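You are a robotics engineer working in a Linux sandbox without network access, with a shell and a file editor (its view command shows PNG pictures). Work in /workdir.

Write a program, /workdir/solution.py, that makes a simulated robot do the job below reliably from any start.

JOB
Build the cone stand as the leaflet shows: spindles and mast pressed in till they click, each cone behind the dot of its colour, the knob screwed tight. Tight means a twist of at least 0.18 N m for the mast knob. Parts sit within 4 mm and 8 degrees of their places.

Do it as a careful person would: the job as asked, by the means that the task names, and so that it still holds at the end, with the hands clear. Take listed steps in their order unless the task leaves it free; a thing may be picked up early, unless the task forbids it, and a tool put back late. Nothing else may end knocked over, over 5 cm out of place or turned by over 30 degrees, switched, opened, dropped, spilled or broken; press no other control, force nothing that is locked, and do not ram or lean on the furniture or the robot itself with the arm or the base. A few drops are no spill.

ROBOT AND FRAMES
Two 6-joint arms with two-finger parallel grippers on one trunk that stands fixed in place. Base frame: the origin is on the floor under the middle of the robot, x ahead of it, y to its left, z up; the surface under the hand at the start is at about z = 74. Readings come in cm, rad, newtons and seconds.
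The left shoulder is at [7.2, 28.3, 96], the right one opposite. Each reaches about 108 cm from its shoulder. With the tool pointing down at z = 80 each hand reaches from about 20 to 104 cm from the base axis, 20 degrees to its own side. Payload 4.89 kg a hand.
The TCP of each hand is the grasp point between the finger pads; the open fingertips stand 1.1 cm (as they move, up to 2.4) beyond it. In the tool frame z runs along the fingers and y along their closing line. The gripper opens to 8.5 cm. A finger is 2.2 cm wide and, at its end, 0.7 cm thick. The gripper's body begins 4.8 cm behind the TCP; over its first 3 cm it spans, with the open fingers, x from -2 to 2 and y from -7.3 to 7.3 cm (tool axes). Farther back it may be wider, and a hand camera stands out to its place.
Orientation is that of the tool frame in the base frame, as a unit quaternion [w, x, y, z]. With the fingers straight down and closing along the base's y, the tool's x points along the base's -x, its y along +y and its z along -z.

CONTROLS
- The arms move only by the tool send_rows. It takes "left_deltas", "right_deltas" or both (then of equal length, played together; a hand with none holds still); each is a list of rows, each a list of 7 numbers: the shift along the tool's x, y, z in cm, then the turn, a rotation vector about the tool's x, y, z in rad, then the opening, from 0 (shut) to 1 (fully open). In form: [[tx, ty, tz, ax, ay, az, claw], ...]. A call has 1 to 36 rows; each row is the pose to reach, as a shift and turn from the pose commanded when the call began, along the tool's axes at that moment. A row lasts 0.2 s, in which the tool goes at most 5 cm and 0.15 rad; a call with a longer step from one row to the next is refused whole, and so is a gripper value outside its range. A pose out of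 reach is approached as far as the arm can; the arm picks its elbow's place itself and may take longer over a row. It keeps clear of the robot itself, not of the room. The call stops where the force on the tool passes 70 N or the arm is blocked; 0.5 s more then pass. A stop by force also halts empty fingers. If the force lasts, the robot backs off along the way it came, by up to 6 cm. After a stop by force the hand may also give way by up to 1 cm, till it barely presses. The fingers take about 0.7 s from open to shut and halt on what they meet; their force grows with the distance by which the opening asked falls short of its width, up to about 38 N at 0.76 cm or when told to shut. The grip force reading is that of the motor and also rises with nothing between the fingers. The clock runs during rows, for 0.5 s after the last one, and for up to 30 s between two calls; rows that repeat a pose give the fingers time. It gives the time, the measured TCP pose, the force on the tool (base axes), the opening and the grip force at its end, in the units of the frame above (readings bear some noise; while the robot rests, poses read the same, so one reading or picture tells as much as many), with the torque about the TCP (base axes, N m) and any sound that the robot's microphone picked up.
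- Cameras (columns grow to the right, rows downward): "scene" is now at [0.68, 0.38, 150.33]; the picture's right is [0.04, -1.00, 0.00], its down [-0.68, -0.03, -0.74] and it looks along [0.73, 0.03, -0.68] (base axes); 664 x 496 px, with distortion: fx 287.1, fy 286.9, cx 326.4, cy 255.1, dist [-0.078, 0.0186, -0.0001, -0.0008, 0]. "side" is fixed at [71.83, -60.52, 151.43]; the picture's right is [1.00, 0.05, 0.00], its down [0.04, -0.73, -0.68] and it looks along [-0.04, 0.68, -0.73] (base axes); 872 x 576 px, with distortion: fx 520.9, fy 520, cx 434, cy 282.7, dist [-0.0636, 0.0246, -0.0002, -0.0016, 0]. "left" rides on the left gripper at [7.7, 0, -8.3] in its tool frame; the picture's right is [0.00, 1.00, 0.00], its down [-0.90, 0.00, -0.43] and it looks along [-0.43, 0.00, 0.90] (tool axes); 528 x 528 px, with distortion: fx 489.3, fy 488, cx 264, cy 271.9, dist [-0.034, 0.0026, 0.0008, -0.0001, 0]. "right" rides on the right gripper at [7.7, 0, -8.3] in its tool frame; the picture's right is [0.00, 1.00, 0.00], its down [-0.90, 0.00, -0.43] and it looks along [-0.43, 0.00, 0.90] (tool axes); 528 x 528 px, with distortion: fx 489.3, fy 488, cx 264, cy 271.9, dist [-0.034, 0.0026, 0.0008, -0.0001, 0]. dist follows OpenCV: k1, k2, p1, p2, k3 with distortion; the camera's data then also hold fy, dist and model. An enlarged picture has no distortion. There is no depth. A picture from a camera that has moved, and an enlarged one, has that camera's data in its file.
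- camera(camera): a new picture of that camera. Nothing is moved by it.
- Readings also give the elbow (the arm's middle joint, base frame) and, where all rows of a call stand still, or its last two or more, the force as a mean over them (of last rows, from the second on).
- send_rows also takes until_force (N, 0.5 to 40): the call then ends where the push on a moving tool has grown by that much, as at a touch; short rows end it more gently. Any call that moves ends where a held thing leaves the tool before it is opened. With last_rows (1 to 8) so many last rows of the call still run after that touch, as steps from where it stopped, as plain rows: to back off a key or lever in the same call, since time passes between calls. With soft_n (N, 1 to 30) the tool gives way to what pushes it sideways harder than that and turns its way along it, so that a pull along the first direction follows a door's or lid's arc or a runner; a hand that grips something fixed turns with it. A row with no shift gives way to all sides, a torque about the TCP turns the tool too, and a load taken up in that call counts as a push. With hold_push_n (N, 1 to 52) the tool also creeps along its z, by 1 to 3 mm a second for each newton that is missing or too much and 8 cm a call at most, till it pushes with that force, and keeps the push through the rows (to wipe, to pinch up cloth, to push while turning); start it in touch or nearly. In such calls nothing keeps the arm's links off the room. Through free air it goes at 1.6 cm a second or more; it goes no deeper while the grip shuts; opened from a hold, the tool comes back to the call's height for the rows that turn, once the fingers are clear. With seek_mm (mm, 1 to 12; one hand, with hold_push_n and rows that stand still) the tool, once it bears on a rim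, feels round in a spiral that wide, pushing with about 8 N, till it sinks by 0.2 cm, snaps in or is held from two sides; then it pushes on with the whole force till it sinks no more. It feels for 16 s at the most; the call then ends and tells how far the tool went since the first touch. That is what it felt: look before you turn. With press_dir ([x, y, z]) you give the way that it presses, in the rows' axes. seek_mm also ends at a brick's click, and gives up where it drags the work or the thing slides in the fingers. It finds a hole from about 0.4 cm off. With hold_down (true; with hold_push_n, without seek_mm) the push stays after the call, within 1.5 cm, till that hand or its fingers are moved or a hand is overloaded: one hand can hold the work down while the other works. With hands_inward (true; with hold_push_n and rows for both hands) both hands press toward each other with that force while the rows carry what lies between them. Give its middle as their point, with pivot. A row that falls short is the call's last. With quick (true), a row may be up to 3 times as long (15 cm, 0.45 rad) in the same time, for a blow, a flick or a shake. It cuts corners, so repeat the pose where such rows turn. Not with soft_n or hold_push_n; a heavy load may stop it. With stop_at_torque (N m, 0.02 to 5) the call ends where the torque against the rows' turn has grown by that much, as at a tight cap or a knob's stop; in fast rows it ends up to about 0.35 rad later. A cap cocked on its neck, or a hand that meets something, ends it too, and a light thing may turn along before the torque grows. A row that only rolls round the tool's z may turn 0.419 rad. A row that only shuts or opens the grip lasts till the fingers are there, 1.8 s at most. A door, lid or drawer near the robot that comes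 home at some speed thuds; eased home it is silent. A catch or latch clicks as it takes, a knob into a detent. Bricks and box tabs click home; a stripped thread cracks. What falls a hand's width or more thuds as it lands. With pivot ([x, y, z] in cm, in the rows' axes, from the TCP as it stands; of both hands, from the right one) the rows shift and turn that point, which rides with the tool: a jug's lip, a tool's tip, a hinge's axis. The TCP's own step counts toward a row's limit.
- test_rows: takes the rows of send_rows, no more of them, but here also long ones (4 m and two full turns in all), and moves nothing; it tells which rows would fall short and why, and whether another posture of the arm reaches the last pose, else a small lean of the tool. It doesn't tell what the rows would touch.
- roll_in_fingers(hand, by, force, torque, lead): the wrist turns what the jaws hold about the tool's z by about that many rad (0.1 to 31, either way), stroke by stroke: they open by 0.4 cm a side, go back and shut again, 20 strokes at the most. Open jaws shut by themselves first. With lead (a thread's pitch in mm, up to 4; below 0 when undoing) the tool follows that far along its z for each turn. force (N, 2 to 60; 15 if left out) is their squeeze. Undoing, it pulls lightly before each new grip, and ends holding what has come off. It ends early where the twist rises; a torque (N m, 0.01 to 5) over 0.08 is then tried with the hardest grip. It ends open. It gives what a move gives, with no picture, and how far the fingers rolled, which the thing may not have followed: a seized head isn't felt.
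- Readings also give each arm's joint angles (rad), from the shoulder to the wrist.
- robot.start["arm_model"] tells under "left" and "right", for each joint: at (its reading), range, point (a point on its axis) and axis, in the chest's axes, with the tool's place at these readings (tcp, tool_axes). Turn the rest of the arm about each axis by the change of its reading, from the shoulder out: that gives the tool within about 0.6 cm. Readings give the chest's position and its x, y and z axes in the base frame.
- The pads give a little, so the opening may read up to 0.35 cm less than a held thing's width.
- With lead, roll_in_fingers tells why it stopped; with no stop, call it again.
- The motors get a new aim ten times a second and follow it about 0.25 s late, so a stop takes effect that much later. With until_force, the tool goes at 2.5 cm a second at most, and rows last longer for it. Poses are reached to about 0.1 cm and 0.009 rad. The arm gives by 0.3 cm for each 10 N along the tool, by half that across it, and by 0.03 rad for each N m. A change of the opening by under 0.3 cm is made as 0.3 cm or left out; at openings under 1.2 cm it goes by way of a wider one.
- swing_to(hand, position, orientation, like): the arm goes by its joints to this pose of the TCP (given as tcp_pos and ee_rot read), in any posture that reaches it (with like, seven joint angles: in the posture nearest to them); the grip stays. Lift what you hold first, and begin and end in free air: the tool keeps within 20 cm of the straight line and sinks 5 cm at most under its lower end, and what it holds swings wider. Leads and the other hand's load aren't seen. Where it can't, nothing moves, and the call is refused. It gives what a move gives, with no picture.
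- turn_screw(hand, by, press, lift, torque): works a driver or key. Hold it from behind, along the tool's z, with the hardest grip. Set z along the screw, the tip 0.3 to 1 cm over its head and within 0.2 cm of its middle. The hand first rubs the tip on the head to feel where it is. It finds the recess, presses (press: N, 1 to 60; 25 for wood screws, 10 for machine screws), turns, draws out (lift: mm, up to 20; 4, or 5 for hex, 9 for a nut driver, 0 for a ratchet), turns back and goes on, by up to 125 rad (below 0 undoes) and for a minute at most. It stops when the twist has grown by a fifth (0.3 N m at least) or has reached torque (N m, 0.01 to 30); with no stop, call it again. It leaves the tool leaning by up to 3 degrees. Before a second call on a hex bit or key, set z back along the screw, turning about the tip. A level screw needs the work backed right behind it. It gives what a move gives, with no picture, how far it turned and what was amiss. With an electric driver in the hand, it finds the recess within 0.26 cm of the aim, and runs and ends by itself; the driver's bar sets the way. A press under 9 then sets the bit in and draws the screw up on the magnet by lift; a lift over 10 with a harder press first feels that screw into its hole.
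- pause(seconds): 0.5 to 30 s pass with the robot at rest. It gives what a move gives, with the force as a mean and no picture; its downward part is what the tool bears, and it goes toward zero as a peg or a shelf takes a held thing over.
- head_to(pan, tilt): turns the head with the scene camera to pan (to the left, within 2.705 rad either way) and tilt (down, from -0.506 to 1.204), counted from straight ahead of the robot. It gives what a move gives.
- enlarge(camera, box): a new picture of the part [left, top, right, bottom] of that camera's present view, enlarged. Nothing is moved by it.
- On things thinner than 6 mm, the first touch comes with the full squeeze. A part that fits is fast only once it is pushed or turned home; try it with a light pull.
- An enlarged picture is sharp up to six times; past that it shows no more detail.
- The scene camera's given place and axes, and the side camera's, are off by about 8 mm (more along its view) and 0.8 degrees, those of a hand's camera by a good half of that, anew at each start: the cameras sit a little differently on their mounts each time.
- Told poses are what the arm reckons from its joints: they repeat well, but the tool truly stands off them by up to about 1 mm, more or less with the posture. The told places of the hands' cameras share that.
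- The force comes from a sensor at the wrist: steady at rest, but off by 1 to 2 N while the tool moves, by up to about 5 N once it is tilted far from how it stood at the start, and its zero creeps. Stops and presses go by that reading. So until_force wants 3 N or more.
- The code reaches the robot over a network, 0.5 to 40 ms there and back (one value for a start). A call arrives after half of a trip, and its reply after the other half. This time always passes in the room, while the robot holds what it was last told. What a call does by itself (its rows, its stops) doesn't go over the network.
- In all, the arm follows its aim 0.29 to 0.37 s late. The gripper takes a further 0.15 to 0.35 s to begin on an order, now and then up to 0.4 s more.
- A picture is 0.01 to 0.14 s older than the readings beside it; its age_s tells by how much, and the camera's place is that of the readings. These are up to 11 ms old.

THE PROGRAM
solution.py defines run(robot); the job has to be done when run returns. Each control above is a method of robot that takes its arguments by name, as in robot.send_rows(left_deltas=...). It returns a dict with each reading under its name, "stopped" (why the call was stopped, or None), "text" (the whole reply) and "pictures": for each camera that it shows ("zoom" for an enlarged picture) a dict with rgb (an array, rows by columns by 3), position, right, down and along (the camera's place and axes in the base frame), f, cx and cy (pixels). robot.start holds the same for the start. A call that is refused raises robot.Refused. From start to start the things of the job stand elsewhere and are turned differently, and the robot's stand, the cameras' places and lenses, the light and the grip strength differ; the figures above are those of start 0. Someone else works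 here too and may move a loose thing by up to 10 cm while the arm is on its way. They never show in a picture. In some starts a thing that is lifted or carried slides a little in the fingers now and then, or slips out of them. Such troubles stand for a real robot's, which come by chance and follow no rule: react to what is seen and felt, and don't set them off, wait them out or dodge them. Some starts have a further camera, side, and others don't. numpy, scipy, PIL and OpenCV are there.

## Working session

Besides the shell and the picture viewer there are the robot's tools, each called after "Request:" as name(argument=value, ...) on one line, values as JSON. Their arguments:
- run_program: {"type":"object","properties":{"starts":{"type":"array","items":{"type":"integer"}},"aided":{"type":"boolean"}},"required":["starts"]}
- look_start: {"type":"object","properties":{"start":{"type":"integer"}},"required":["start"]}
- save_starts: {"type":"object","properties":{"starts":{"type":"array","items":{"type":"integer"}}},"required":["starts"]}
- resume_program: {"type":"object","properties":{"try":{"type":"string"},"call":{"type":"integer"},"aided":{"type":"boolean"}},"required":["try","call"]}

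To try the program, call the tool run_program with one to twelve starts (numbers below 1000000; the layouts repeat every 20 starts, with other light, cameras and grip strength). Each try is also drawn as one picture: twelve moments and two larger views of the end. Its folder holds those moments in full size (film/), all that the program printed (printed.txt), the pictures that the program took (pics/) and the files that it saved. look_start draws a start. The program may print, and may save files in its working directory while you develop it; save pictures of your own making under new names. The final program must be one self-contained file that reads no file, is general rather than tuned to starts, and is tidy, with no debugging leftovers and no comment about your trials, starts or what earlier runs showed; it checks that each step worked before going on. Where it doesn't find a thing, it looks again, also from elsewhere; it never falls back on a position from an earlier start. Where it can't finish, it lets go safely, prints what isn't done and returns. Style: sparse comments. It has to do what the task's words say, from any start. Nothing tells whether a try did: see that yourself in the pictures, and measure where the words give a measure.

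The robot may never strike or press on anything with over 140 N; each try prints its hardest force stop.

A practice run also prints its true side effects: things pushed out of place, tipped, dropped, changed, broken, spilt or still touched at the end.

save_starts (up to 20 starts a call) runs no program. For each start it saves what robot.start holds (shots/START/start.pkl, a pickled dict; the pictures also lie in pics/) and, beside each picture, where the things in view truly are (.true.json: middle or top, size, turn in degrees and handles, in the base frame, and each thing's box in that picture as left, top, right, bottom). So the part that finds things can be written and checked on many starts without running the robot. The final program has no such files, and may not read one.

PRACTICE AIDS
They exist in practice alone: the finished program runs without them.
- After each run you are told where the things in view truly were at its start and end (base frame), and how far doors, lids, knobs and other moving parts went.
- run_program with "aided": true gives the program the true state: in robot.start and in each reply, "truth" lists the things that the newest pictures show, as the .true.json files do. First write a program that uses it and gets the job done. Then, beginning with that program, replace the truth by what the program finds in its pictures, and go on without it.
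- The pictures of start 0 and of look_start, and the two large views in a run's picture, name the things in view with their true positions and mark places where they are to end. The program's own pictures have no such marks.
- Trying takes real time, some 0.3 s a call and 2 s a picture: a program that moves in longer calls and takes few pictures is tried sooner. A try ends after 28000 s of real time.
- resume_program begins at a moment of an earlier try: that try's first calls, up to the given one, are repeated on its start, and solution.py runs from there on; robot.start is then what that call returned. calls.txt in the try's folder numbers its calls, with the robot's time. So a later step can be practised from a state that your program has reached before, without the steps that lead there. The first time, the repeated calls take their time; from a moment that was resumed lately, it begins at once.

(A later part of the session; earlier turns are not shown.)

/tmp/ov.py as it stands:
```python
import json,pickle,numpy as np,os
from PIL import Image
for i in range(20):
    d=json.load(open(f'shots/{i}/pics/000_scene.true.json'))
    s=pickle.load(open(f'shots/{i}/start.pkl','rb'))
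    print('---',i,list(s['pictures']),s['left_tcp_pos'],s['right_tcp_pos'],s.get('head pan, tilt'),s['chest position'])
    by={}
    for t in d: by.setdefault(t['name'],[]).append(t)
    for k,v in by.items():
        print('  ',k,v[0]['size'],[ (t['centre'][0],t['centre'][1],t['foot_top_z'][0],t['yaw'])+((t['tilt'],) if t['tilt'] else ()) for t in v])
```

```bash
cd /workdir; python3 -c "
import json
d=json.load(open('shots/0/pics/000_scene.true.json')); print({k:(v if k!='things' else '') for k,v in d.items()})"; sed -i "s/true.json'))/true.json'))['things']/" /tmp/ov.py; python3 /tmp/ov.py
```

```text
{'time_s': 0.0, 'things': ''}
--- 0 ['scene', 'right', 'left', 'side'] [63.62, 33.61, 104.94] [53.01, -18.34, 105.42] [0.042, 0.745] [0.01, -0.0, 95.99]
   cone stand base [23.0, 12.0, 5.6] [(78.7, 5.8, 74.0, -102.0)]
   felt pad [5.6, 5.6, 0.6] [(70.6, 26.5, 76.5, -93.0), (79.1, 26.0, 76.5, -93.0), (87.6, 25.5, 76.5, -93.0)]
   cone holder [3.1, 3.1, 3.1] [(63.3, 33.1, 74.0, 1.0), (79.6, 34.0, 75.7, -93.0), (92.4, 0.5, 74.0, 61.0)]
   embroidery cone [5.4, 5.1, 8.5] [(77.5, -12.7, 74.8, -88.0), (86.3, -12.3, 74.8, -88.0), (68.7, -13.0, 74.8, -88.0)]
   thread guide [18.0, 7.2, 2.2] [(78.1, -28.3, 74.8, 2.0)]
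   spindle [1.2, 1.2, 8.2] [(71.5, 40.3, 74.5, -93.0), (80.0, 39.8, 74.5, -93.0), (88.4, 39.3, 74.5, -93.0)]
   square mast [1.4, 1.4, 18.1] [(87.8, -19.6, 74.8, -88.0)]
   mast knob [2.7, 2.7, 1.6] [(68.9, -22.3, 74.8, -88.0)]
--- 1 ['scene', 'right', 'left', 'side'] [69.24, 35.24, 101.59] [68.46, -25.59, 99.59] [-0.051, 0.784] [0.02, 0.0, 96.01]
   cone stand base [23.0, 12.0, 5.6] [(68.8, -3.4, 74.0, -95.0)]
   felt pad [5.6, 5.6, 0.6] [(60.5, 15.3, 76.5, -90.0), (69.0, 15.3, 76.5, -90.0), (77.5, 15.2, 76.5, -90.0)]
   cone holder [3.1, 3.1, 3.1] [(57.6, -4.5, 74.0, -85.0), (69.1, 23.3, 75.7, -90.0), (81.0, 37.3, 74.0, 43.0)]
   embroidery cone [5.4, 5.1, 8.5] [(70.0, -23.1, 74.8, -94.0), (80.4, -24.2, 74.8, -126.0), (59.7, -21.6, 74.8, -20.0)]
   thread guide [18.0, 7.2, 2.2] [(68.9, -38.7, 74.8, -4.0)]
   spindle [1.2, 1.2, 8.2] [(60.6, 29.1, 74.5, -90.0), (69.1, 29.1, 74.5, -90.0), (77.6, 29.0, 74.5, -90.0)]
   square mast [1.4, 1.4, 18.1] [(79.4, -31.0, 74.8, -94.0)]
   mast knob [2.7, 2.7, 1.6] [(60.4, -31.7, 74.8, -94.0)]
--- 2 ['scene', 'right', 'left', 'side'] [59.84, 22.77, 105.75] [60.19, -38.6, 107.36] [-0.141, 0.737] [0.01, 0.03, 96.0]
   cone stand base [23.0, 12.0, 5.6] [(75.4, -8.7, 74.0, -77.0)]
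   felt pad [5.6, 5.6, 0.6] [(64.6, 11.7, 76.5, -87.0), (73.1, 12.2, 76.5, -87.0), (81.6, 12.6, 76.5, -87.0)]
   cone holder [3.1, 3.1, 3.1] [(84.8, 22.6, 75.7, -82.0), (72.7, 20.1, 75.7, -87.0), (62.0, -1.3, 74.0, -158.0)]
   embroidery cone [5.4, 5.1, 8.5] [(73.1, -28.8, 74.8, -90.0), (81.9, -28.7, 74.8, -90.0), (64.3, -28.8, 74.8, -90.0)]
   thread guide [18.0, 7.2, 2.2] [(73.2, -44.5, 74.8, 0.0)]
   spindle [1.2, 1.2, 8.2] [(63.9, 25.5, 74.5, -87.0), (72.4, 25.9, 74.5, -87.0), (80.9, 26.4, 74.5, -87.0)]
   square mast [1.4, 1.4, 18.1] [(83.1, -36.0, 74.8, -90.0)]
   mast knob [2.7, 2.7, 1.6] [(64.1, -38.1, 74.8, -90.0)]
--- 3 ['scene', 'right', 'left', 'side'] [61.86, 32.98, 102.93] [51.1, -23.04, 103.9] [-0.063, 0.764] [-0.01, -0.0, 96.0]
   cone stand base [23.0, 12.0, 5.6] [(72.6, -4.9, 74.0, -82.0)]
   felt pad [5.6, 5.6, 0.6] [(66.2, 17.4, 76.5, -91.0), (74.7, 17.3, 76.5, -91.0), (83.2, 17.2, 76.5, -91.0)]
   cone holder [3.1, 3.1, 3.1] [(58.9, 17.5, 74.0, -139.0), (74.8, 25.3, 75.7, -91.0), (91.5, 23.9, 74.0, 63.0)]
   embroidery cone [5.4, 5.1, 8.5] [(74.0, -23.2, 74.8, -90.0), (82.8, -23.2, 74.8, -90.0), (65.2, -23.2, 74.8, -90.0)]
   thread guide [18.0, 7.2, 2.2] [(74.0, -38.9, 74.8, 0.0)]
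   spindle [1.2, 1.2, 8.2] [(66.3, 31.2, 74.5, -91.0), (74.8, 31.1, 74.5, -91.0), (83.3, 31.0, 74.5, -91.0)]
   square mast [1.4, 1.4, 18.1] [(84.0, -30.5, 74.8, -90.0)]
   mast knob [2.7, 2.7, 1.6] [(65.0, -32.5, 74.8, -90.0)]
--- 4 ['scene', 'right', 'left', 'side'] [50.47, 24.32, 106.77] [56.74, -24.47, 105.8] [-0.079, 0.777] [0.02, -0.02, 96.01]
   cone stand base [23.0, 12.0, 5.6] [(70.8, -2.0, 74.0, -79.0)]
   felt pad [5.6, 5.6, 0.6] [(65.5, 16.5, 76.5, -90.0), (74.0, 16.5, 76.5, -90.0), (82.5, 16.5, 76.5, -90.0)]
   cone holder [3.1, 3.1, 3.1] [(57.2, 12.5, 74.0, 90.0), (74.0, 24.5, 75.7, -90.0), (89.4, 31.8, 74.0, -70.0)]
   embroidery cone [5.4, 5.1, 8.5] [(70.3, -21.1, 74.8, -87.0), (79.0, -20.6, 74.8, -87.0), (61.5, -21.6, 74.8, -87.0)]
   thread guide [18.0, 7.2, 2.2] [(71.1, -36.8, 74.8, 3.0)]
   spindle [1.2, 1.2, 8.2] [(65.5, 30.3, 74.5, -90.0), (74.0, 30.3, 74.5, -90.0), (82.5, 30.3, 74.5, -90.0)]
   square mast [1.4, 1.4, 18.1] [(80.6, -27.8, 74.8, -87.0)]
   mast knob [2.7, 2.7, 1.6] [(61.8, -30.9, 74.8, -87.0)]
--- 5 ['scene', 'right', 'left', 'side'] [58.19, 12.14, 107.68] [54.86, -25.68, 99.13] [-0.143, 0.747] [0.01, 0.01, 95.98]
   cone stand base [23.0, 12.0, 5.6] [(77.4, -13.8, 74.0, -102.0)]
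   felt pad [5.6, 5.6, 0.6] [(69.5, 6.9, 76.5, -95.0), (78.0, 6.2, 76.5, -95.0), (86.5, 5.5, 76.5, -95.0)]
   cone holder [3.1, 3.1, 3.1] [(88.8, -7.4, 74.0, -178.0), (78.7, 14.2, 75.7, -95.0), (97.0, 13.2, 74.0, 165.0)]
   embroidery cone [5.4, 5.1, 8.5] [(80.2, -33.2, 74.8, -88.0), (89.0, -33.0, 74.8, -88.0), (71.4, -33.5, 74.8, -88.0)]
   thread guide [18.0, 7.2, 2.2] [(80.6, -48.9, 74.8, 2.0)]
   spindle [1.2, 1.2, 8.2] [(70.7, 20.7, 74.5, -95.0), (79.2, 19.9, 74.5, -95.0), (87.6, 19.2, 74.5, -95.0)]
   square mast [1.4, 1.4, 18.1] [(90.4, -40.2, 74.8, -88.0)]
   mast knob [2.7, 2.7, 1.6] [(71.5, -42.8, 74.8, -88.0)]
--- 6 ['scene', 'right', 'left', 'side'] [58.1, 29.81, 98.41] [52.76, -18.88, 106.3] [-0.019, 0.768] [-0.01, -0.01, 96.01]
   cone stand base [23.0, 12.0, 5.6] [(77.9, -3.8, 74.0, -89.0)]
   felt pad [5.6, 5.6, 0.6] [(71.5, 15.2, 76.5, -91.0), (80.0, 15.1, 76.5, -91.0), (88.5, 15.0, 76.5, -91.0)]
   cone holder [3.1, 3.1, 3.1] [(89.1, 6.7, 74.0, 123.0), (80.1, 23.1, 75.7, -91.0), (60.7, 18.0, 74.0, 26.0)]
   embroidery cone [5.4, 5.1, 8.5] [(77.2, -23.6, 74.8, -87.0), (86.0, -23.2, 74.8, -87.0), (68.4, -24.0, 74.8, -87.0)]
   thread guide [18.0, 7.2, 2.2] [(77.9, -39.3, 74.8, 3.0)]
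   spindle [1.2, 1.2, 8.2] [(71.6, 29.0, 74.5, -91.0), (80.1, 28.9, 74.5, -91.0), (88.6, 28.8, 74.5, -91.0)]
   square mast [1.4, 1.4, 18.1] [(87.5, -30.5, 74.8, -87.0)]
   mast knob [2.7, 2.7, 1.6] [(68.6, -33.3, 74.8, -87.0)]
--- 7 ['scene', 'right', 'left', 'side'] [59.69, 25.13, 107.26] [65.8, -19.53, 106.29] [-0.051, 0.815] [-0.01, -0.02, 96.0]
   cone stand base [23.0, 12.0, 5.6] [(69.8, -2.7, 74.0, -78.0)]
   felt pad [5.6, 5.6, 0.6] [(58.3, 16.9, 76.5, -92.0), (66.8, 16.6, 76.5, -92.0), (75.3, 16.3, 76.5, -92.0)]
   cone holder [3.1, 3.1, 3.1] [(64.2, 37.8, 74.0, 90.0), (67.0, 24.6, 75.7, -92.0), (50.3, 19.6, 74.0, 48.0)]
   embroidery cone [5.4, 5.1, 8.5] [(69.9, -21.8, 74.8, -92.0), (78.7, -22.1, 74.8, -92.0), (61.1, -21.6, 74.8, -92.0)]
   thread guide [18.0, 7.2, 2.2] [(69.5, -37.5, 74.8, -2.0)]
   spindle [1.2, 1.2, 8.2] [(58.7, 30.6, 74.5, -92.0), (67.2, 30.4, 74.5, -92.0), (75.7, 30.1, 74.5, -92.0)]
   square mast [1.4, 1.4, 18.1] [(79.7, -29.4, 74.8, -92.0)]
   mast knob [2.7, 2.7, 1.6] [(60.7, -30.9, 74.8, -92.0)]
--- 8 ['scene', 'right', 'left', 'side'] [51.78, 21.5, 105.48] [53.48, -28.04, 98.91] [-0.105, 0.829] [0.01, 0.01, 95.99]
   cone stand base [23.0, 12.0, 5.6] [(62.0, -6.2, 74.0, -90.0)]
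   felt pad [5.6, 5.6, 0.6] [(57.4, 11.0, 76.5, -90.0), (65.9, 11.0, 76.5, -90.0), (74.4, 10.9, 76.5, -90.0)]
   cone holder [3.1, 3.1, 3.1] [(50.7, 30.3, 74.0, 154.0), (65.9, 19.0, 75.7, -90.0), (59.1, 32.2, 74.0, 77.0)]
   embroidery cone [5.4, 5.1, 8.5] [(62.4, -28.9, 74.8, -94.0), (71.1, -29.6, 74.8, -94.0), (53.6, -28.2, 74.8, -94.0)]
   thread guide [18.0, 7.2, 2.2] [(61.2, -44.5, 74.8, -4.0)]
   spindle [1.2, 1.2, 8.2] [(57.5, 24.8, 74.5, -90.0), (66.0, 24.8, 74.5, -90.0), (74.5, 24.7, 74.5, -90.0)]
   square mast [1.4, 1.4, 18.1] [(71.8, -36.9, 74.8, -94.0)]
   mast knob [2.7, 2.7, 1.6] [(52.7, -37.5, 74.8, -94.0)]
--- 9 ['scene', 'right', 'left', 'side'] [62.15, 30.89, 103.67] [52.6, -19.29, 107.59] [-0.017, 0.822] [0.01, -0.0, 96.01]
   cone stand base [23.0, 12.0, 5.6] [(70.3, 3.7, 74.0, -96.0)]
   felt pad [5.6, 5.6, 0.6] [(60.5, 21.5, 76.5, -90.0), (69.0, 21.5, 76.5, -90.0), (77.5, 21.5, 76.5, -90.0)]
   cone holder [3.1, 3.1, 3.1] [(61.6, 41.4, 74.0, 15.0), (69.0, 29.5, 75.7, -90.0), (50.7, 22.9, 74.0, -140.0)]
   embroidery cone [5.4, 5.1, 8.5] [(67.1, -17.3, 74.8, -84.0), (75.8, -16.5, 74.8, -84.0), (58.3, -18.2, 74.8, -84.0)]
   thread guide [18.0, 7.2, 2.2] [(68.6, -33.0, 74.8, 6.0)]
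   spindle [1.2, 1.2, 8.2] [(60.5, 35.3, 74.5, -90.0), (69.0, 35.3, 74.5, -90.0), (77.5, 35.3, 74.5, -90.0)]
   square mast [1.4, 1.4, 18.1] [(77.7, -23.6, 74.8, -84.0)]
   mast knob [2.7, 2.7, 1.6] [(59.0, -27.5, 74.8, -84.0)]
--- 10 ['scene', 'right', 'left', 'side'] [59.28, 39.32, 104.12] [54.07, -14.8, 102.47] [-0.08, 0.682] [0.02, 0.01, 96.02]
   cone stand base [23.0, 12.0, 5.6] [(64.0, 0.2, 74.0, -109.0)]
   felt pad [5.6, 5.6, 0.6] [(55.5, 21.5, 76.5, -90.0), (64.0, 21.5, 76.5, -90.0), (72.5, 21.5, 76.5, -90.0)]
   cone holder [3.1, 3.1, 3.1] [(50.1, 40.7, 74.0, 82.0), (64.0, 29.5, 75.7, -90.0), (76.6, 43.1, 74.0, 84.0)]
   embroidery cone [5.4, 5.1, 8.5] [(62.1, -18.4, 74.8, -90.0), (70.9, -18.4, 74.8, -90.0), (53.3, -18.3, 74.8, -90.0)]
   thread guide [18.0, 7.2, 2.2] [(62.1, -34.1, 74.8, 0.0)]
   spindle [1.2, 1.2, 8.2] [(55.5, 35.3, 74.5, -90.0), (64.0, 35.3, 74.5, -90.0), (72.5, 35.3, 74.5, -90.0)]
   square mast [1.4, 1.4, 18.1] [(72.1, -25.7, 74.8, -90.0)]
   mast knob [2.7, 2.7, 1.6] [(53.1, -27.6, 74.8, -90.0)]
--- 11 ['scene', 'right', 'left', 'side'] [65.77, 44.3, 104.32] [54.87, -11.39, 100.35] [-0.009, 0.644] [-0.01, -0.03, 96.0]
   cone stand base [23.0, 12.0, 5.6] [(75.8, 1.6, 74.0, -88.0)]
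   felt pad [5.6, 5.6, 0.6] [(72.5, 21.7, 76.5, -90.0), (81.0, 21.7, 76.5, -90.0), (89.5, 21.8, 76.5, -90.0)]
   cone holder [3.1, 3.1, 3.1] [(64.4, 28.8, 73.1, -91.0, 95), (81.0, 29.7, 75.7, -90.0), (79.1, 41.7, 74.0, -75.0)]
   embroidery cone [5.4, 5.1, 8.5] [(77.8, -17.7, 74.8, -92.0), (86.6, -18.1, 74.8, -92.0), (69.0, -17.3, 74.8, -92.0)]
   thread guide [18.0, 7.2, 2.2] [(77.1, -33.4, 74.8, -2.0)]
   spindle [1.2, 1.2, 8.2] [(72.5, 35.5, 74.5, -90.0), (81.0, 35.5, 74.5, -90.0), (89.5, 35.6, 74.5, -90.0)]
   square mast [1.4, 1.4, 18.1] [(87.5, -25.4, 74.8, -92.0)]
   mast knob [2.7, 2.7, 1.6] [(68.4, -26.6, 74.8, -92.0)]
--- 12 ['scene', 'right', 'left', 'side'] [55.18, 9.75, 99.82] [53.67, -31.99, 107.13] [-0.195, 0.808] [-0.01, 0.01, 95.98]
   cone stand base [23.0, 12.0, 5.6] [(67.3, -12.0, 74.0, -86.0)]
   felt pad [5.6, 5.6, 0.6] [(60.5, 6.5, 76.5, -90.0), (69.0, 6.5, 76.5, -90.0), (77.5, 6.5, 76.5, -90.0)]
   cone holder [3.1, 3.1, 3.1] [(51.9, 4.9, 74.0, -152.0), (69.0, 14.5, 75.7, -90.0), (78.6, -0.1, 74.0, 153.0)]
   embroidery cone [5.4, 5.1, 8.5] [(67.1, -31.7, 74.8, -87.0), (75.9, -31.3, 74.8, -87.0), (58.4, -32.1, 74.8, -87.0)]
   thread guide [18.0, 7.2, 2.2] [(67.9, -47.4, 74.8, 3.0)]
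   spindle [1.2, 1.2, 8.2] [(60.5, 20.3, 74.5, -90.0), (69.0, 20.3, 74.5, -90.0), (77.5, 20.3, 74.5, -90.0)]
   square mast [1.4, 1.4, 18.1] [(77.5, -38.6, 74.8, -87.0)]
   mast knob [2.7, 2.7, 1.6] [(58.1, -39.8, 74.8, 178.0)]
--- 13 ['scene', 'right', 'left', 'side'] [51.53, 33.7, 104.2] [67.23, -15.04, 100.56] [0.058, 0.763] [-0.01, 0.0, 95.98]
   cone stand base [23.0, 12.0, 5.6] [(69.8, 7.2, 74.0, -93.0)]
   felt pad [5.6, 5.6, 0.6] [(63.1, 25.1, 76.5, -89.0), (71.6, 25.3, 76.5, -89.0), (80.1, 25.5, 76.5, -89.0)]
   cone holder [3.1, 3.1, 3.1] [(59.4, 43.0, 74.0, 68.0), (71.4, 33.3, 75.7, -89.0), (83.3, 46.9, 74.0, -100.0)]
   embroidery cone [5.4, 5.1, 8.5] [(69.3, -11.4, 74.8, -87.0), (78.1, -11.0, 74.8, -87.0), (60.5, -11.8, 74.8, -87.0)]
   thread guide [18.0, 7.2, 2.2] [(70.1, -27.1, 74.8, 3.0)]
   spindle [1.2, 1.2, 8.2] [(62.8, 38.9, 74.5, -89.0), (71.3, 39.1, 74.5, -89.0), (79.8, 39.3, 74.5, -89.0)]
   square mast [1.4, 1.4, 18.1] [(79.7, -18.2, 74.8, -87.0)]
   mast knob [2.7, 2.7, 1.6] [(60.8, -21.1, 74.8, -87.0)]
--- 14 ['scene', 'right', 'left', 'side'] [58.02, 15.95, 104.95] [63.95, -24.81, 99.52] [-0.127, 0.67] [0.0, 0.0, 96.02]
   cone stand base [23.0, 12.0, 5.6] [(71.9, -6.7, 74.0, -93.0)]
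   felt pad [5.6, 5.6, 0.6] [(66.9, 12.6, 76.5, -94.0), (75.4, 12.0, 76.5, -94.0), (83.9, 11.5, 76.5, -94.0)]
   cone holder [3.1, 3.1, 3.1] [(58.7, 3.1, 74.0, 172.0), (75.9, 20.0, 75.7, -94.0), (56.3, 13.8, 74.0, -30.0)]
   embroidery cone [5.4, 5.1, 8.5] [(71.7, -26.4, 74.8, -90.0), (80.5, -26.4, 74.8, -90.0), (62.9, -26.4, 74.8, -90.0)]
   thread guide [18.0, 7.2, 2.2] [(71.8, -42.1, 74.8, 0.0)]
   spindle [1.2, 1.2, 8.2] [(67.8, 26.3, 74.5, -94.0), (76.3, 25.8, 74.5, -94.0), (84.8, 25.3, 74.5, -94.0)]
   square mast [1.4, 1.4, 18.1] [(81.7, -33.7, 74.8, -90.0)]
   mast knob [2.7, 2.7, 1.6] [(60.8, -35.5, 74.8, -90.0)]
--- 15 ['scene', 'right', 'left', 'side'] [57.61, 41.43, 99.0] [55.27, -9.29, 101.43] [0.096, 0.644] [-0.01, -0.0, 95.99]
   cone stand base [23.0, 12.0, 5.6] [(67.7, 7.0, 74.0, -60.0)]
   felt pad [5.6, 5.6, 0.6] [(60.5, 26.5, 76.5, -90.0), (69.0, 26.5, 76.5, -90.0), (77.5, 26.5, 76.5, -90.0)]
   cone holder [3.1, 3.1, 3.1] [(84.4, 41.5, 74.0, 78.0), (69.0, 34.5, 75.7, -90.0), (52.7, 30.0, 74.0, 20.0)]
   embroidery cone [5.4, 5.1, 8.5] [(69.1, -12.3, 74.8, -87.0), (76.8, -12.9, 74.8, 165.0), (60.3, -12.7, 74.8, -87.0)]
   thread guide [18.0, 7.2, 2.2] [(69.8, -27.9, 74.8, 3.0)]
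   spindle [1.2, 1.2, 8.2] [(60.5, 40.3, 74.5, -90.0), (69.0, 40.3, 74.5, -90.0), (77.5, 40.3, 74.5, -90.0)]
   square mast [1.4, 1.4, 18.1] [(79.4, -19.1, 74.8, -87.0)]
   mast knob [2.7, 2.7, 1.6] [(60.6, -22.0, 74.8, -87.0)]
--- 16 ['scene', 'right', 'left', 'side'] [56.45, 36.94, 100.68] [53.99, -14.88, 101.63] [0.0, 0.834] [0.0, 0.01, 95.99]
   cone stand base [23.0, 12.0, 5.6] [(65.4, 0.4, 74.0, -81.0)]
   felt pad [5.6, 5.6, 0.6] [(54.9, 20.8, 76.5, -96.0), (63.4, 20.0, 76.5, -96.0), (71.9, 19.1, 76.5, -96.0)]
   cone holder [3.1, 3.1, 3.1] [(81.3, 29.2, 73.1, -116.0, 95), (64.2, 27.9, 75.7, -96.0), (61.2, 40.5, 73.1, 154.0, 95)]
   embroidery cone [5.4, 5.1, 8.5] [(61.1, -18.9, 74.8, -91.0), (69.9, -19.1, 74.8, -91.0), (52.3, -18.7, 74.8, -91.0)]
   thread guide [18.0, 7.2, 2.2] [(60.8, -34.6, 74.8, -1.0)]
   spindle [1.2, 1.2, 8.2] [(56.3, 34.6, 74.5, -96.0), (64.8, 33.7, 74.5, -96.0), (73.2, 32.9, 74.5, -96.0)]
   square mast [1.4, 1.4, 18.1] [(70.9, -26.4, 74.8, -91.0)]
   mast knob [2.7, 2.7, 1.6] [(51.9, -28.0, 74.8, -91.0)]
--- 17 ['scene', 'right', 'left', 'side'] [69.14, 30.01, 98.76] [61.11, -21.08, 103.61] [0.101, 0.686] [0.01, 0.0, 95.99]
   cone stand base [23.0, 12.0, 5.6] [(74.6, -3.0, 74.0, -95.0)]
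   felt pad [5.6, 5.6, 0.6] [(65.5, 16.0, 76.5, -88.0), (73.9, 16.3, 76.5, -88.0), (82.4, 16.5, 76.5, -88.0)]
   cone holder [3.1, 3.1, 3.1] [(90.5, 23.6, 74.0, 146.0), (73.7, 24.3, 75.7, -88.0), (63.1, 0.7, 74.0, 124.0)]
   embroidery cone [5.4, 5.1, 8.5] [(72.7, -23.6, 74.8, -90.0), (81.5, -23.6, 74.8, -90.0), (62.5, -23.6, 74.8, -94.0)]
   thread guide [18.0, 7.2, 2.2] [(72.7, -39.3, 74.8, 0.0)]
   spindle [1.2, 1.2, 8.2] [(65.0, 29.8, 74.5, -88.0), (73.5, 30.1, 74.5, -88.0), (82.0, 30.3, 74.5, -88.0)]
   square mast [1.4, 1.4, 18.1] [(82.7, -30.9, 74.8, -90.0)]
   mast knob [2.7, 2.7, 1.6] [(63.7, -32.9, 74.8, -90.0)]
--- 18 ['scene', 'right', 'left', 'side'] [50.59, 24.15, 103.18] [58.45, -11.13, 108.09] [0.016, 0.777] [-0.0, -0.01, 96.0]
   cone stand base [23.0, 12.0, 5.6] [(68.6, 1.4, 74.0, -98.0)]
   felt pad [5.6, 5.6, 0.6] [(57.3, 23.2, 76.5, -97.0), (65.7, 22.2, 76.5, -97.0), (74.2, 21.2, 76.5, -97.0)]
   cone holder [3.1, 3.1, 3.1] [(80.9, 44.1, 74.0, -57.0), (66.7, 30.2, 75.7, -97.0), (74.1, 44.1, 74.0, 50.0)]
   embroidery cone [5.4, 5.1, 8.5] [(68.4, -17.7, 74.8, -84.0), (77.2, -16.7, 74.8, -84.0), (59.7, -18.6, 74.8, -84.0)]
   thread guide [18.0, 7.2, 2.2] [(70.1, -33.3, 74.8, 6.0)]
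   spindle [1.2, 1.2, 8.2] [(58.9, 36.9, 74.5, -97.0), (67.4, 35.9, 74.5, -97.0), (75.8, 34.9, 74.5, -97.0)]
   square mast [1.4, 1.4, 18.1] [(79.2, -23.9, 74.8, -84.0)]
   mast knob [2.7, 2.7, 1.6] [(60.5, -27.9, 74.8, -84.0)]
--- 19 ['scene', 'right', 'left', 'side'] [67.63, 35.24, 106.49] [51.7, -21.49, 106.7] [-0.054, 0.728] [0.01, -0.0, 96.01]
   cone stand base [23.0, 12.0, 5.6] [(76.4, -0.7, 74.0, -86.0)]
   felt pad [5.6, 5.6, 0.6] [(68.6, 19.4, 76.5, -84.0), (77.0, 20.3, 76.5, -84.0), (85.5, 21.1, 76.5, -84.0)]
   cone holder [3.1, 3.1, 3.1] [(64.7, -0.2, 74.0, -180.0), (76.2, 28.2, 75.7, -84.0), (69.4, 28.8, 75.7, 27.0)]
   embroidery cone [5.4, 5.1, 8.5] [(79.0, -18.2, 74.8, -90.0), (88.7, -17.8, 74.8, -173.0), (70.2, -18.2, 74.8, -90.0)]
   thread guide [18.0, 7.2, 2.2] [(79.0, -33.9, 74.8, 0.0)]
   spindle [1.2, 1.2, 8.2] [(67.2, 33.1, 74.5, -84.0), (75.6, 34.0, 74.5, -84.0), (84.1, 34.9, 74.5, -84.0)]
   square mast [1.4, 1.4, 18.1] [(89.0, -25.5, 74.8, -90.0)]
   mast knob [2.7, 2.7, 1.6] [(70.0, -27.5, 74.8, -90.0)]
```

View /workdir/v/ov0.png

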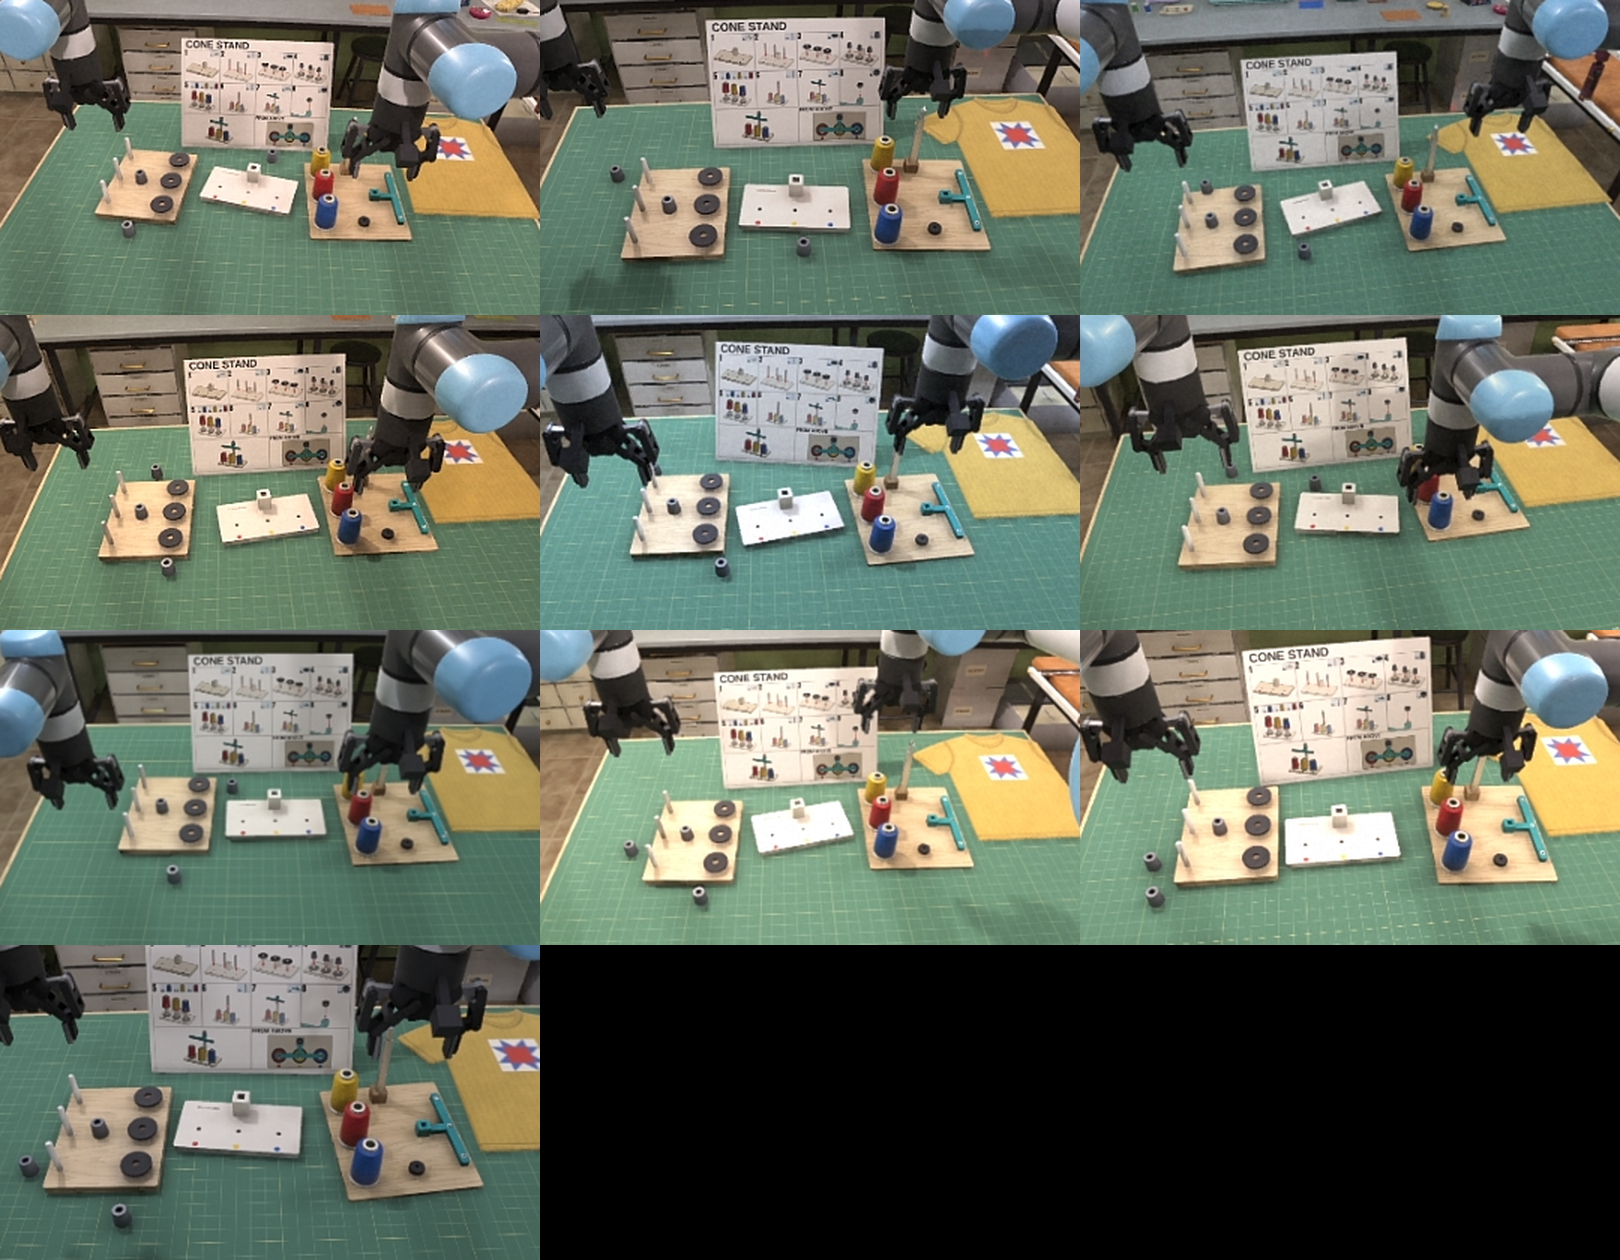

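View /workdir/v/ov1.png

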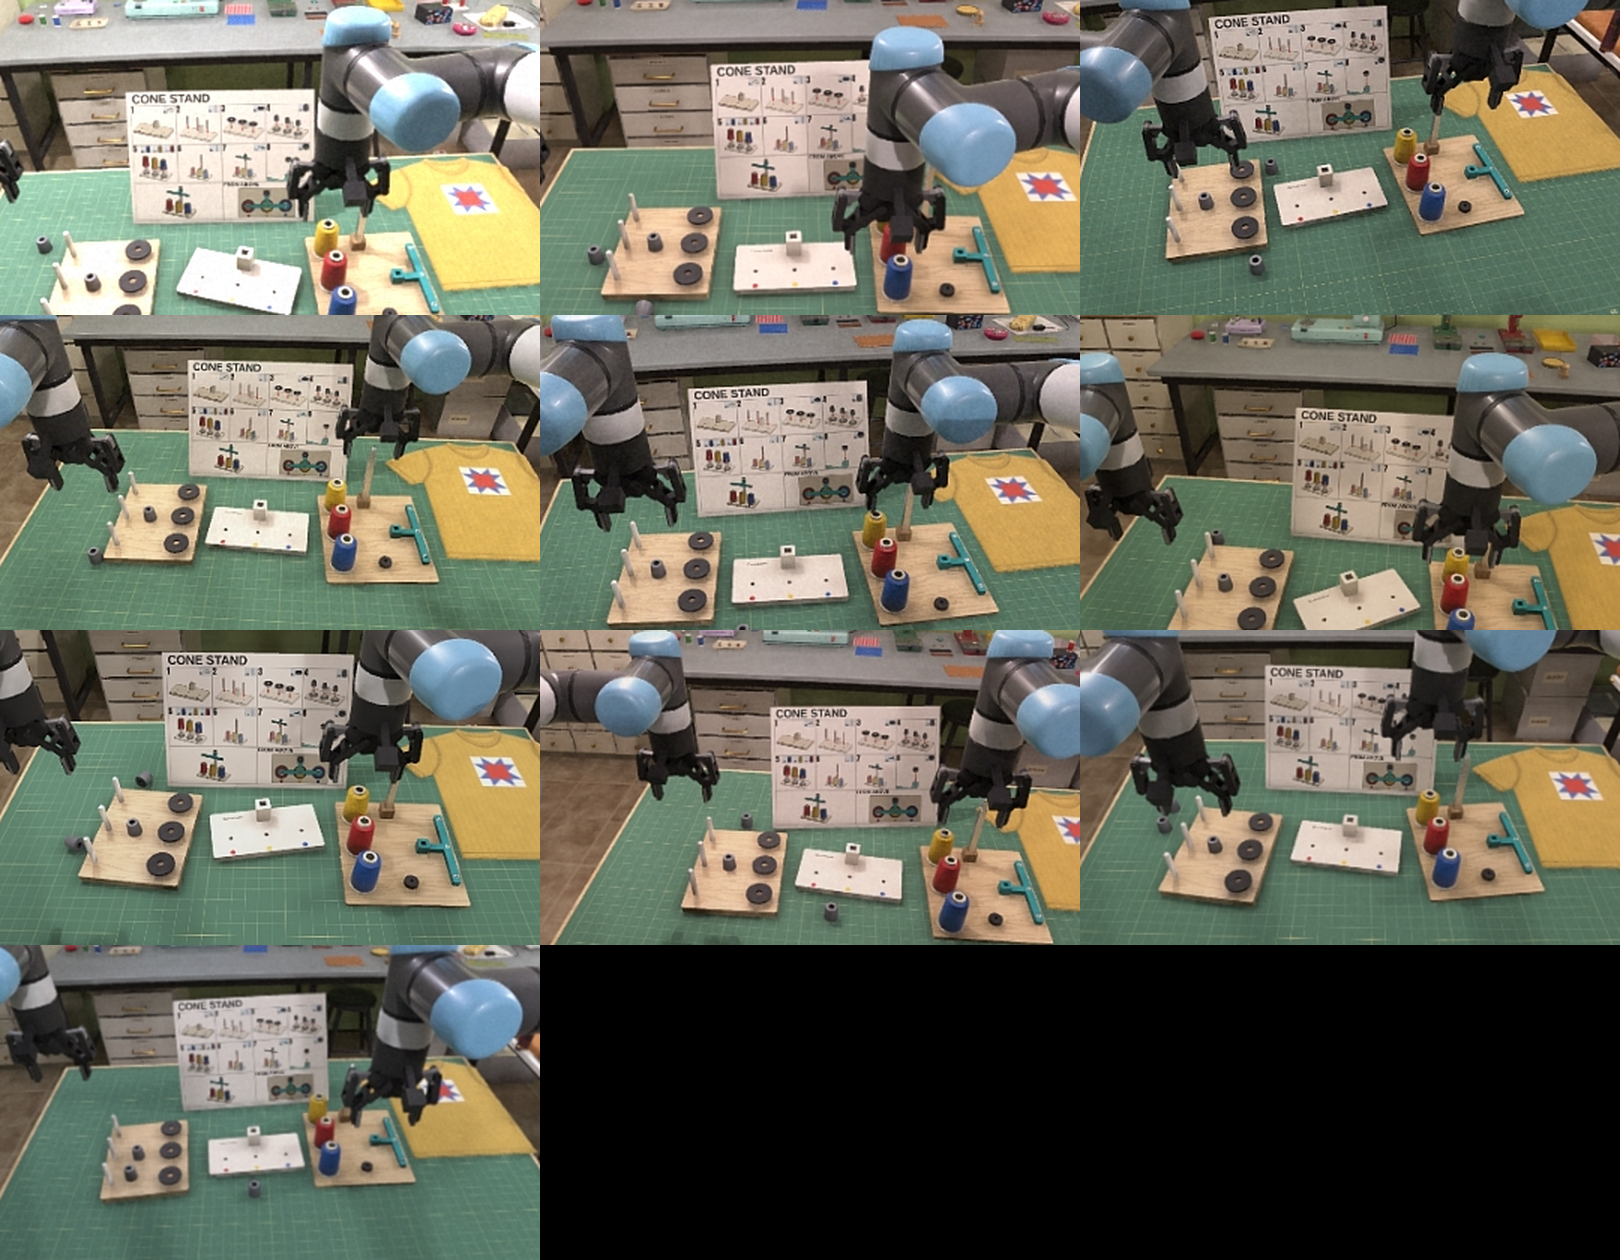

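```bash
cd /workdir; cat > lib0.py <<'E'
import numpy as np, time, pickle
from scipy.spatial.transform import Rotation as Rot
DOWN=np.array([[-1.,0,0],[0,1,0],[0,0,-1]])
def Rz(a): return Rot.from_rotvec([0,0,a]).as_matrix()
def ori(yaw=0,pitch=0):
    return Rz(np.radians(yaw))@DOWN@Rot.from_rotvec([0,np.radians(pitch),0]).as_matrix()
class Arm:
    def __init__(s,robot,side):
        s.r=robot; s.side=side; s.last=robot.start; s.claw=min(1,robot.start[side+'_gripper_width']/8.5)
    @property
    def p(s): return np.array(s.last[s.side+'_tcp_pos'],float)
    @property
    def R(s):
        w,x,y,z=s.last[s.side+'_ee_rot']; return Rot.from_quat([x,y,z,w]).as_matrix()
    def go(s,p=None,R=None,claw=None,step=4.,hold=0,**kw):
        p=s.p if p is None else np.array(p,float); R=s.R if R is None else R
        if claw is not None: s.claw=claw
        d=s.R.T@(p-s.p); a=Rot.from_matrix(s.R.T@R).as_rotvec()
        n=max(1,int(np.ceil(max(np.linalg.norm(d)/step,np.linalg.norm(a)/0.14))))
        rows=[[*map(float,d*k/n),*map(float,a*k/n),s.claw] for k in range(1,n+1)]
        rows+=[rows[-1]]*hold
        t=time.time()
        s.last=s.r.send_rows(**{s.side+'_deltas':rows},**kw)
        print(s.side,'go',np.round(p,2),'->',s.p,'aerr',np.round(Rot.from_matrix(s.R.T@R).as_rotvec(),4),'F',s.last[s.side+'_wrist_force'],'w',s.last[s.side+'_gripper_width'],s.last['stopped'],list(s.last.get('pictures',{})),'%.1fs'%(time.time()-t),'t',s.last['t'])
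        return s.last
    def zoom(s,P,half):
        c=s.r.camera(camera=s.side)['pictures'][s.side]
        d=np.array(P)-c['position']; z=d@c['along']
        u=c['cx']+c['f']*(d@c['right'])/z; v=c['cy']+c['f']*(d@c['down'])/z; h=c['f']*half/z
        return s.r.enlarge(camera=s.side,box=[int(max(0,u-h)),int(max(0,v-h)),int(min(528,u+h)),int(min(528,v+h))])
E
cat > solution.py <<'E'
import sys; sys.path.insert(0,'/workdir')
E
cat lib0.py > solution.py; cat >> solution.py <<'E'
def run(robot):
    L=Arm(robot,'left'); R=Arm(robot,'right')
    r=R.go([60,-35,105],ori())
    print(r['text'])
    r=L.go([78,6,92],ori())
    L.go([78,6,92],ori())
    t=time.time(); z=L.zoom([76.5,6.3,75.6],3); print(time.time()-t, z['text'], z['pictures']['zoom']['rgb'].shape)
    L.zoom([82,5,79.6],3)
    L.go([74,33,92],ori())
    L.zoom([71.5,40.3,79],5)
    L.zoom([70.6,26.5,77],4)
    L.zoom([79.6,34,77],3)
    L.go([60,35,92],ori(0,-45))
    L.zoom([71.5,40.3,79],5)
    L.zoom([70.6,26.5,77],4)
    R.go([72,-22,104],ori())
    R.zoom([68.9,-22.3,76],3)
    R.zoom([68.7,-13,79],6)
    R.go([78,-26,100],ori())
    R.zoom([78.1,-26,76],10)
    R.go([84,-19.6,102],ori())
    R.zoom([87.8,-19.6,91],3)
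    R.zoom([87.8,-19.6,78],4)
E
```

```text
(no output)
```

Request:
run_program(starts=[0])

```text
start 0: the program ran to its end; ended at 16 s after 32 calls; force stops 0; side effects: none; picture: runs/003_start0/film.png
truly, at the start (base frame, cm): cone stand base middle [78.7, 5.8, 76.8], turned -102.0 degrees; felt pad middle [70.6, 26.5, 76.8], turned -93.0 degrees; cone holder middle [63.3, 33.1, 75.5], turned 1.0 degrees; felt pad middle [79.1, 26.0, 76.8], turned -93.0 degrees; cone holder middle [79.6, 34.0, 77.2], turned -93.0 degrees; felt pad middle [87.6, 25.5, 76.8], turned -93.0 degrees; cone holder middle [92.4, 0.5, 75.5], turned 61.0 degrees; embroidery cone middle [77.5, -12.7, 79.0], turned -88.0 degrees; embroidery cone middle [86.3, -12.3, 79.0], turned -88.0 degrees; embroidery cone middle [68.7, -13.0, 79.0], turned -88.0 degrees; thread guide middle [78.1, -28.3, 75.9], turned 2.0 degrees; spindle middle [71.5, 40.3, 78.6], turned -93.0 degrees; spindle middle [80.0, 39.8, 78.6], turned -93.0 degrees; spindle middle [88.4, 39.3, 78.6], turned -93.0 degrees; square mast middle [87.8, -19.6, 83.8], turned -88.0 degrees; mast knob middle [68.9, -22.3, 75.6], turned -88.0 degrees
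truly, at the end (base frame, cm): cone stand base middle [78.7, 5.8, 76.8], turned -102.0 degrees; felt pad middle [70.6, 26.5, 76.8], turned -93.0 degrees; cone holder middle [63.3, 33.1, 75.5], turned 1.0 degrees; felt pad middle [79.1, 26.0, 76.8], turned -93.0 degrees; cone holder middle [79.6, 34.0, 77.2], turned -93.0 degrees; felt pad middle [87.6, 25.5, 76.8], turned -93.0 degrees; cone holder middle [92.4, 0.5, 75.5], turned 61.0 degrees; embroidery cone middle [77.5, -12.7, 79.0], turned -88.0 degrees; embroidery cone middle [86.3, -12.3, 79.0], turned -88.0 degrees; embroidery cone middle [68.7, -13.0, 79.0], turned -88.0 degrees; thread guide middle [78.1, -28.3, 75.9], turned 2.0 degrees; spindle middle [71.5, 40.3, 78.6], turned -93.0 degrees; spindle middle [80.0, 39.8, 78.6], turned -93.0 degrees; spindle middle [88.4, 39.3, 78.6], turned -93.0 degrees; square mast middle [87.8, -19.6, 83.8], turned -88.0 degrees; mast knob middle [68.9, -22.3, 75.6], turned -88.0 degrees
right go [ 60. -35. 105.] -> [ 60.01 -35.03 105.03] aerr [0.004 0.002 0.   ] F [-0.2, 0.3, 0.0] w 8.52 None [] 1.5s t 1.8
t: 1.8
left_tcp_pos: [63.62, 33.61, 104.94]
left_ee_rot: [0.0, 0.0, 1.0, 0.0]
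left_wrist_force: [0.2, 0.2, 0.2]
left_torque: [-0.02, 0.03, 0.0]
left_gripper_width: 8.52
left_grasp_force: 0.0
left_joint angles: [-0.087, 0.199, 0.0, 1.592, 1.791, 1.571, -0.087]
left_elbow: [14.4, 42.01, 137.71]
right_tcp_pos: [60.01, -35.03, 105.03]
right_ee_rot: [0.001, 0.0, 1.0, 0.002]
right_wrist_force: [-0.2, 0.3, 0.0]
right_torque: [-0.04, -0.05, 0.0]
right_gripper_width: 8.52
right_grasp_force: 0.0
right_joint angles: [-0.122, 0.108, 0.0, 1.695, 1.805, 1.567, -0.122]
right_elbow: [10.7, -41.9, 138.2]
right joints allow a turn about the tool's z of: [3.142, -2.793]
chest position: [0.01, -0.0, 95.99]
chest axes: [[1.0, 0.0, 0.0], [0.0, 1.0, 0.0], [0.0, 0.0, 1.0]]
head pan, tilt: [0.042, 0.745]
left go [78.  6. 92.] -> [77.95  6.01 92.09] aerr [0. 0. 0.] F [-0.7, -0.1, 0.2] w 8.52 None [] 2.4s t 5.2
left go [78.  6. 92.] -> [78.06  6.01 91.88] aerr [0. 0. 0.] F [-0.8, -0.2, 0.8] w 8.52 None [] 2.6s t 7.0
1.5978662967681885 4.41 times; it has an f, cx and cy of its own (528, 528, 3)
left go [74. 33. 92.] -> [74.   33.02 92.06] aerr [-0.002  0.     0.   ] F [0.0, -0.1, 0.2] w 8.52 None [] 1.9s t 9.4
left go [60. 35. 92.] -> [59.92 35.   91.97] aerr [ 0.0011  0.0031 -0.0026] F [0.7, -0.1, 0.4] w 8.52 None [] 1.7s t 11.5
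right go [ 72. -22. 104.] -> [ 71.97 -21.91 103.83] aerr [-0.002 -0.002  0.   ] F [-0.4, -0.3, -0.2] w 8.52 None [] 2.1s t 13.5
right go [ 78. -26. 100.] -> [ 78.03 -26.03 100.07] aerr [ 0.    -0.002  0.   ] F [-0.2, 0.2, 0.2] w 8.52 None [] 1.4s t 14.9
right go [ 84.  -19.6 102. ] -> [ 83.94 -19.65 101.96] aerr [-0.002 -0.002  0.   ] F [-0.1, 0.2, 0.1] w 8.52 None [] 1.2s t 16.3
```

```bash
cd /workdir; ls runs/003_start0/pics/*.png | xargs -n1 basename | tr '\n' ' '; cat > mont.py <<'E'
import sys
from PIL import Image, ImageDraw
def mont(files,out,cols=3,size=528):
    rows=(len(files)+cols-1)//cols
    W=Image.new('RGB',(cols*size,rows*size))
    for k,f in enumerate(files):
        im=Image.open(f).convert('RGB'); s=size/max(im.size); im=im.resize((int(im.width*s),int(im.height*s)),Image.LANCZOS)
        ImageDraw.Draw(im).text((3,3),'/'.join(f.split('/')[-1:]),fill=(255,255,0))
        W.paste(im,((k%cols)*size,(k//cols)*size))
    W.save(out)
if __name__=='__main__':
    mont(sys.argv[4:],sys.argv[1],int(sys.argv[2]),int(sys.argv[3]))
E
f=(runs/003_start0/pics/*zoom.png); python3 mont.py v/a.png 3 528 ${f[@]:0:6};  python3 mont.py v/b.png 3 528 ${f[@]:6:6}
```

```text
000_left.png 000_right.png 000_scene.png 000_side.png 005_left.png 006_zoom.png 007_left.png 008_zoom.png 010_left.png 011_zoom.png 012_left.png 013_zoom.png 014_left.png 015_zoom.png 018_left.png 019_zoom.png 020_left.png 021_zoom.png 023_right.png 024_zoom.png 025_right.png 026_zoom.png 028_right.png 029_zoom.png 031_right.png 032_zoom.png 033_right.png 034_zoom.png 
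```

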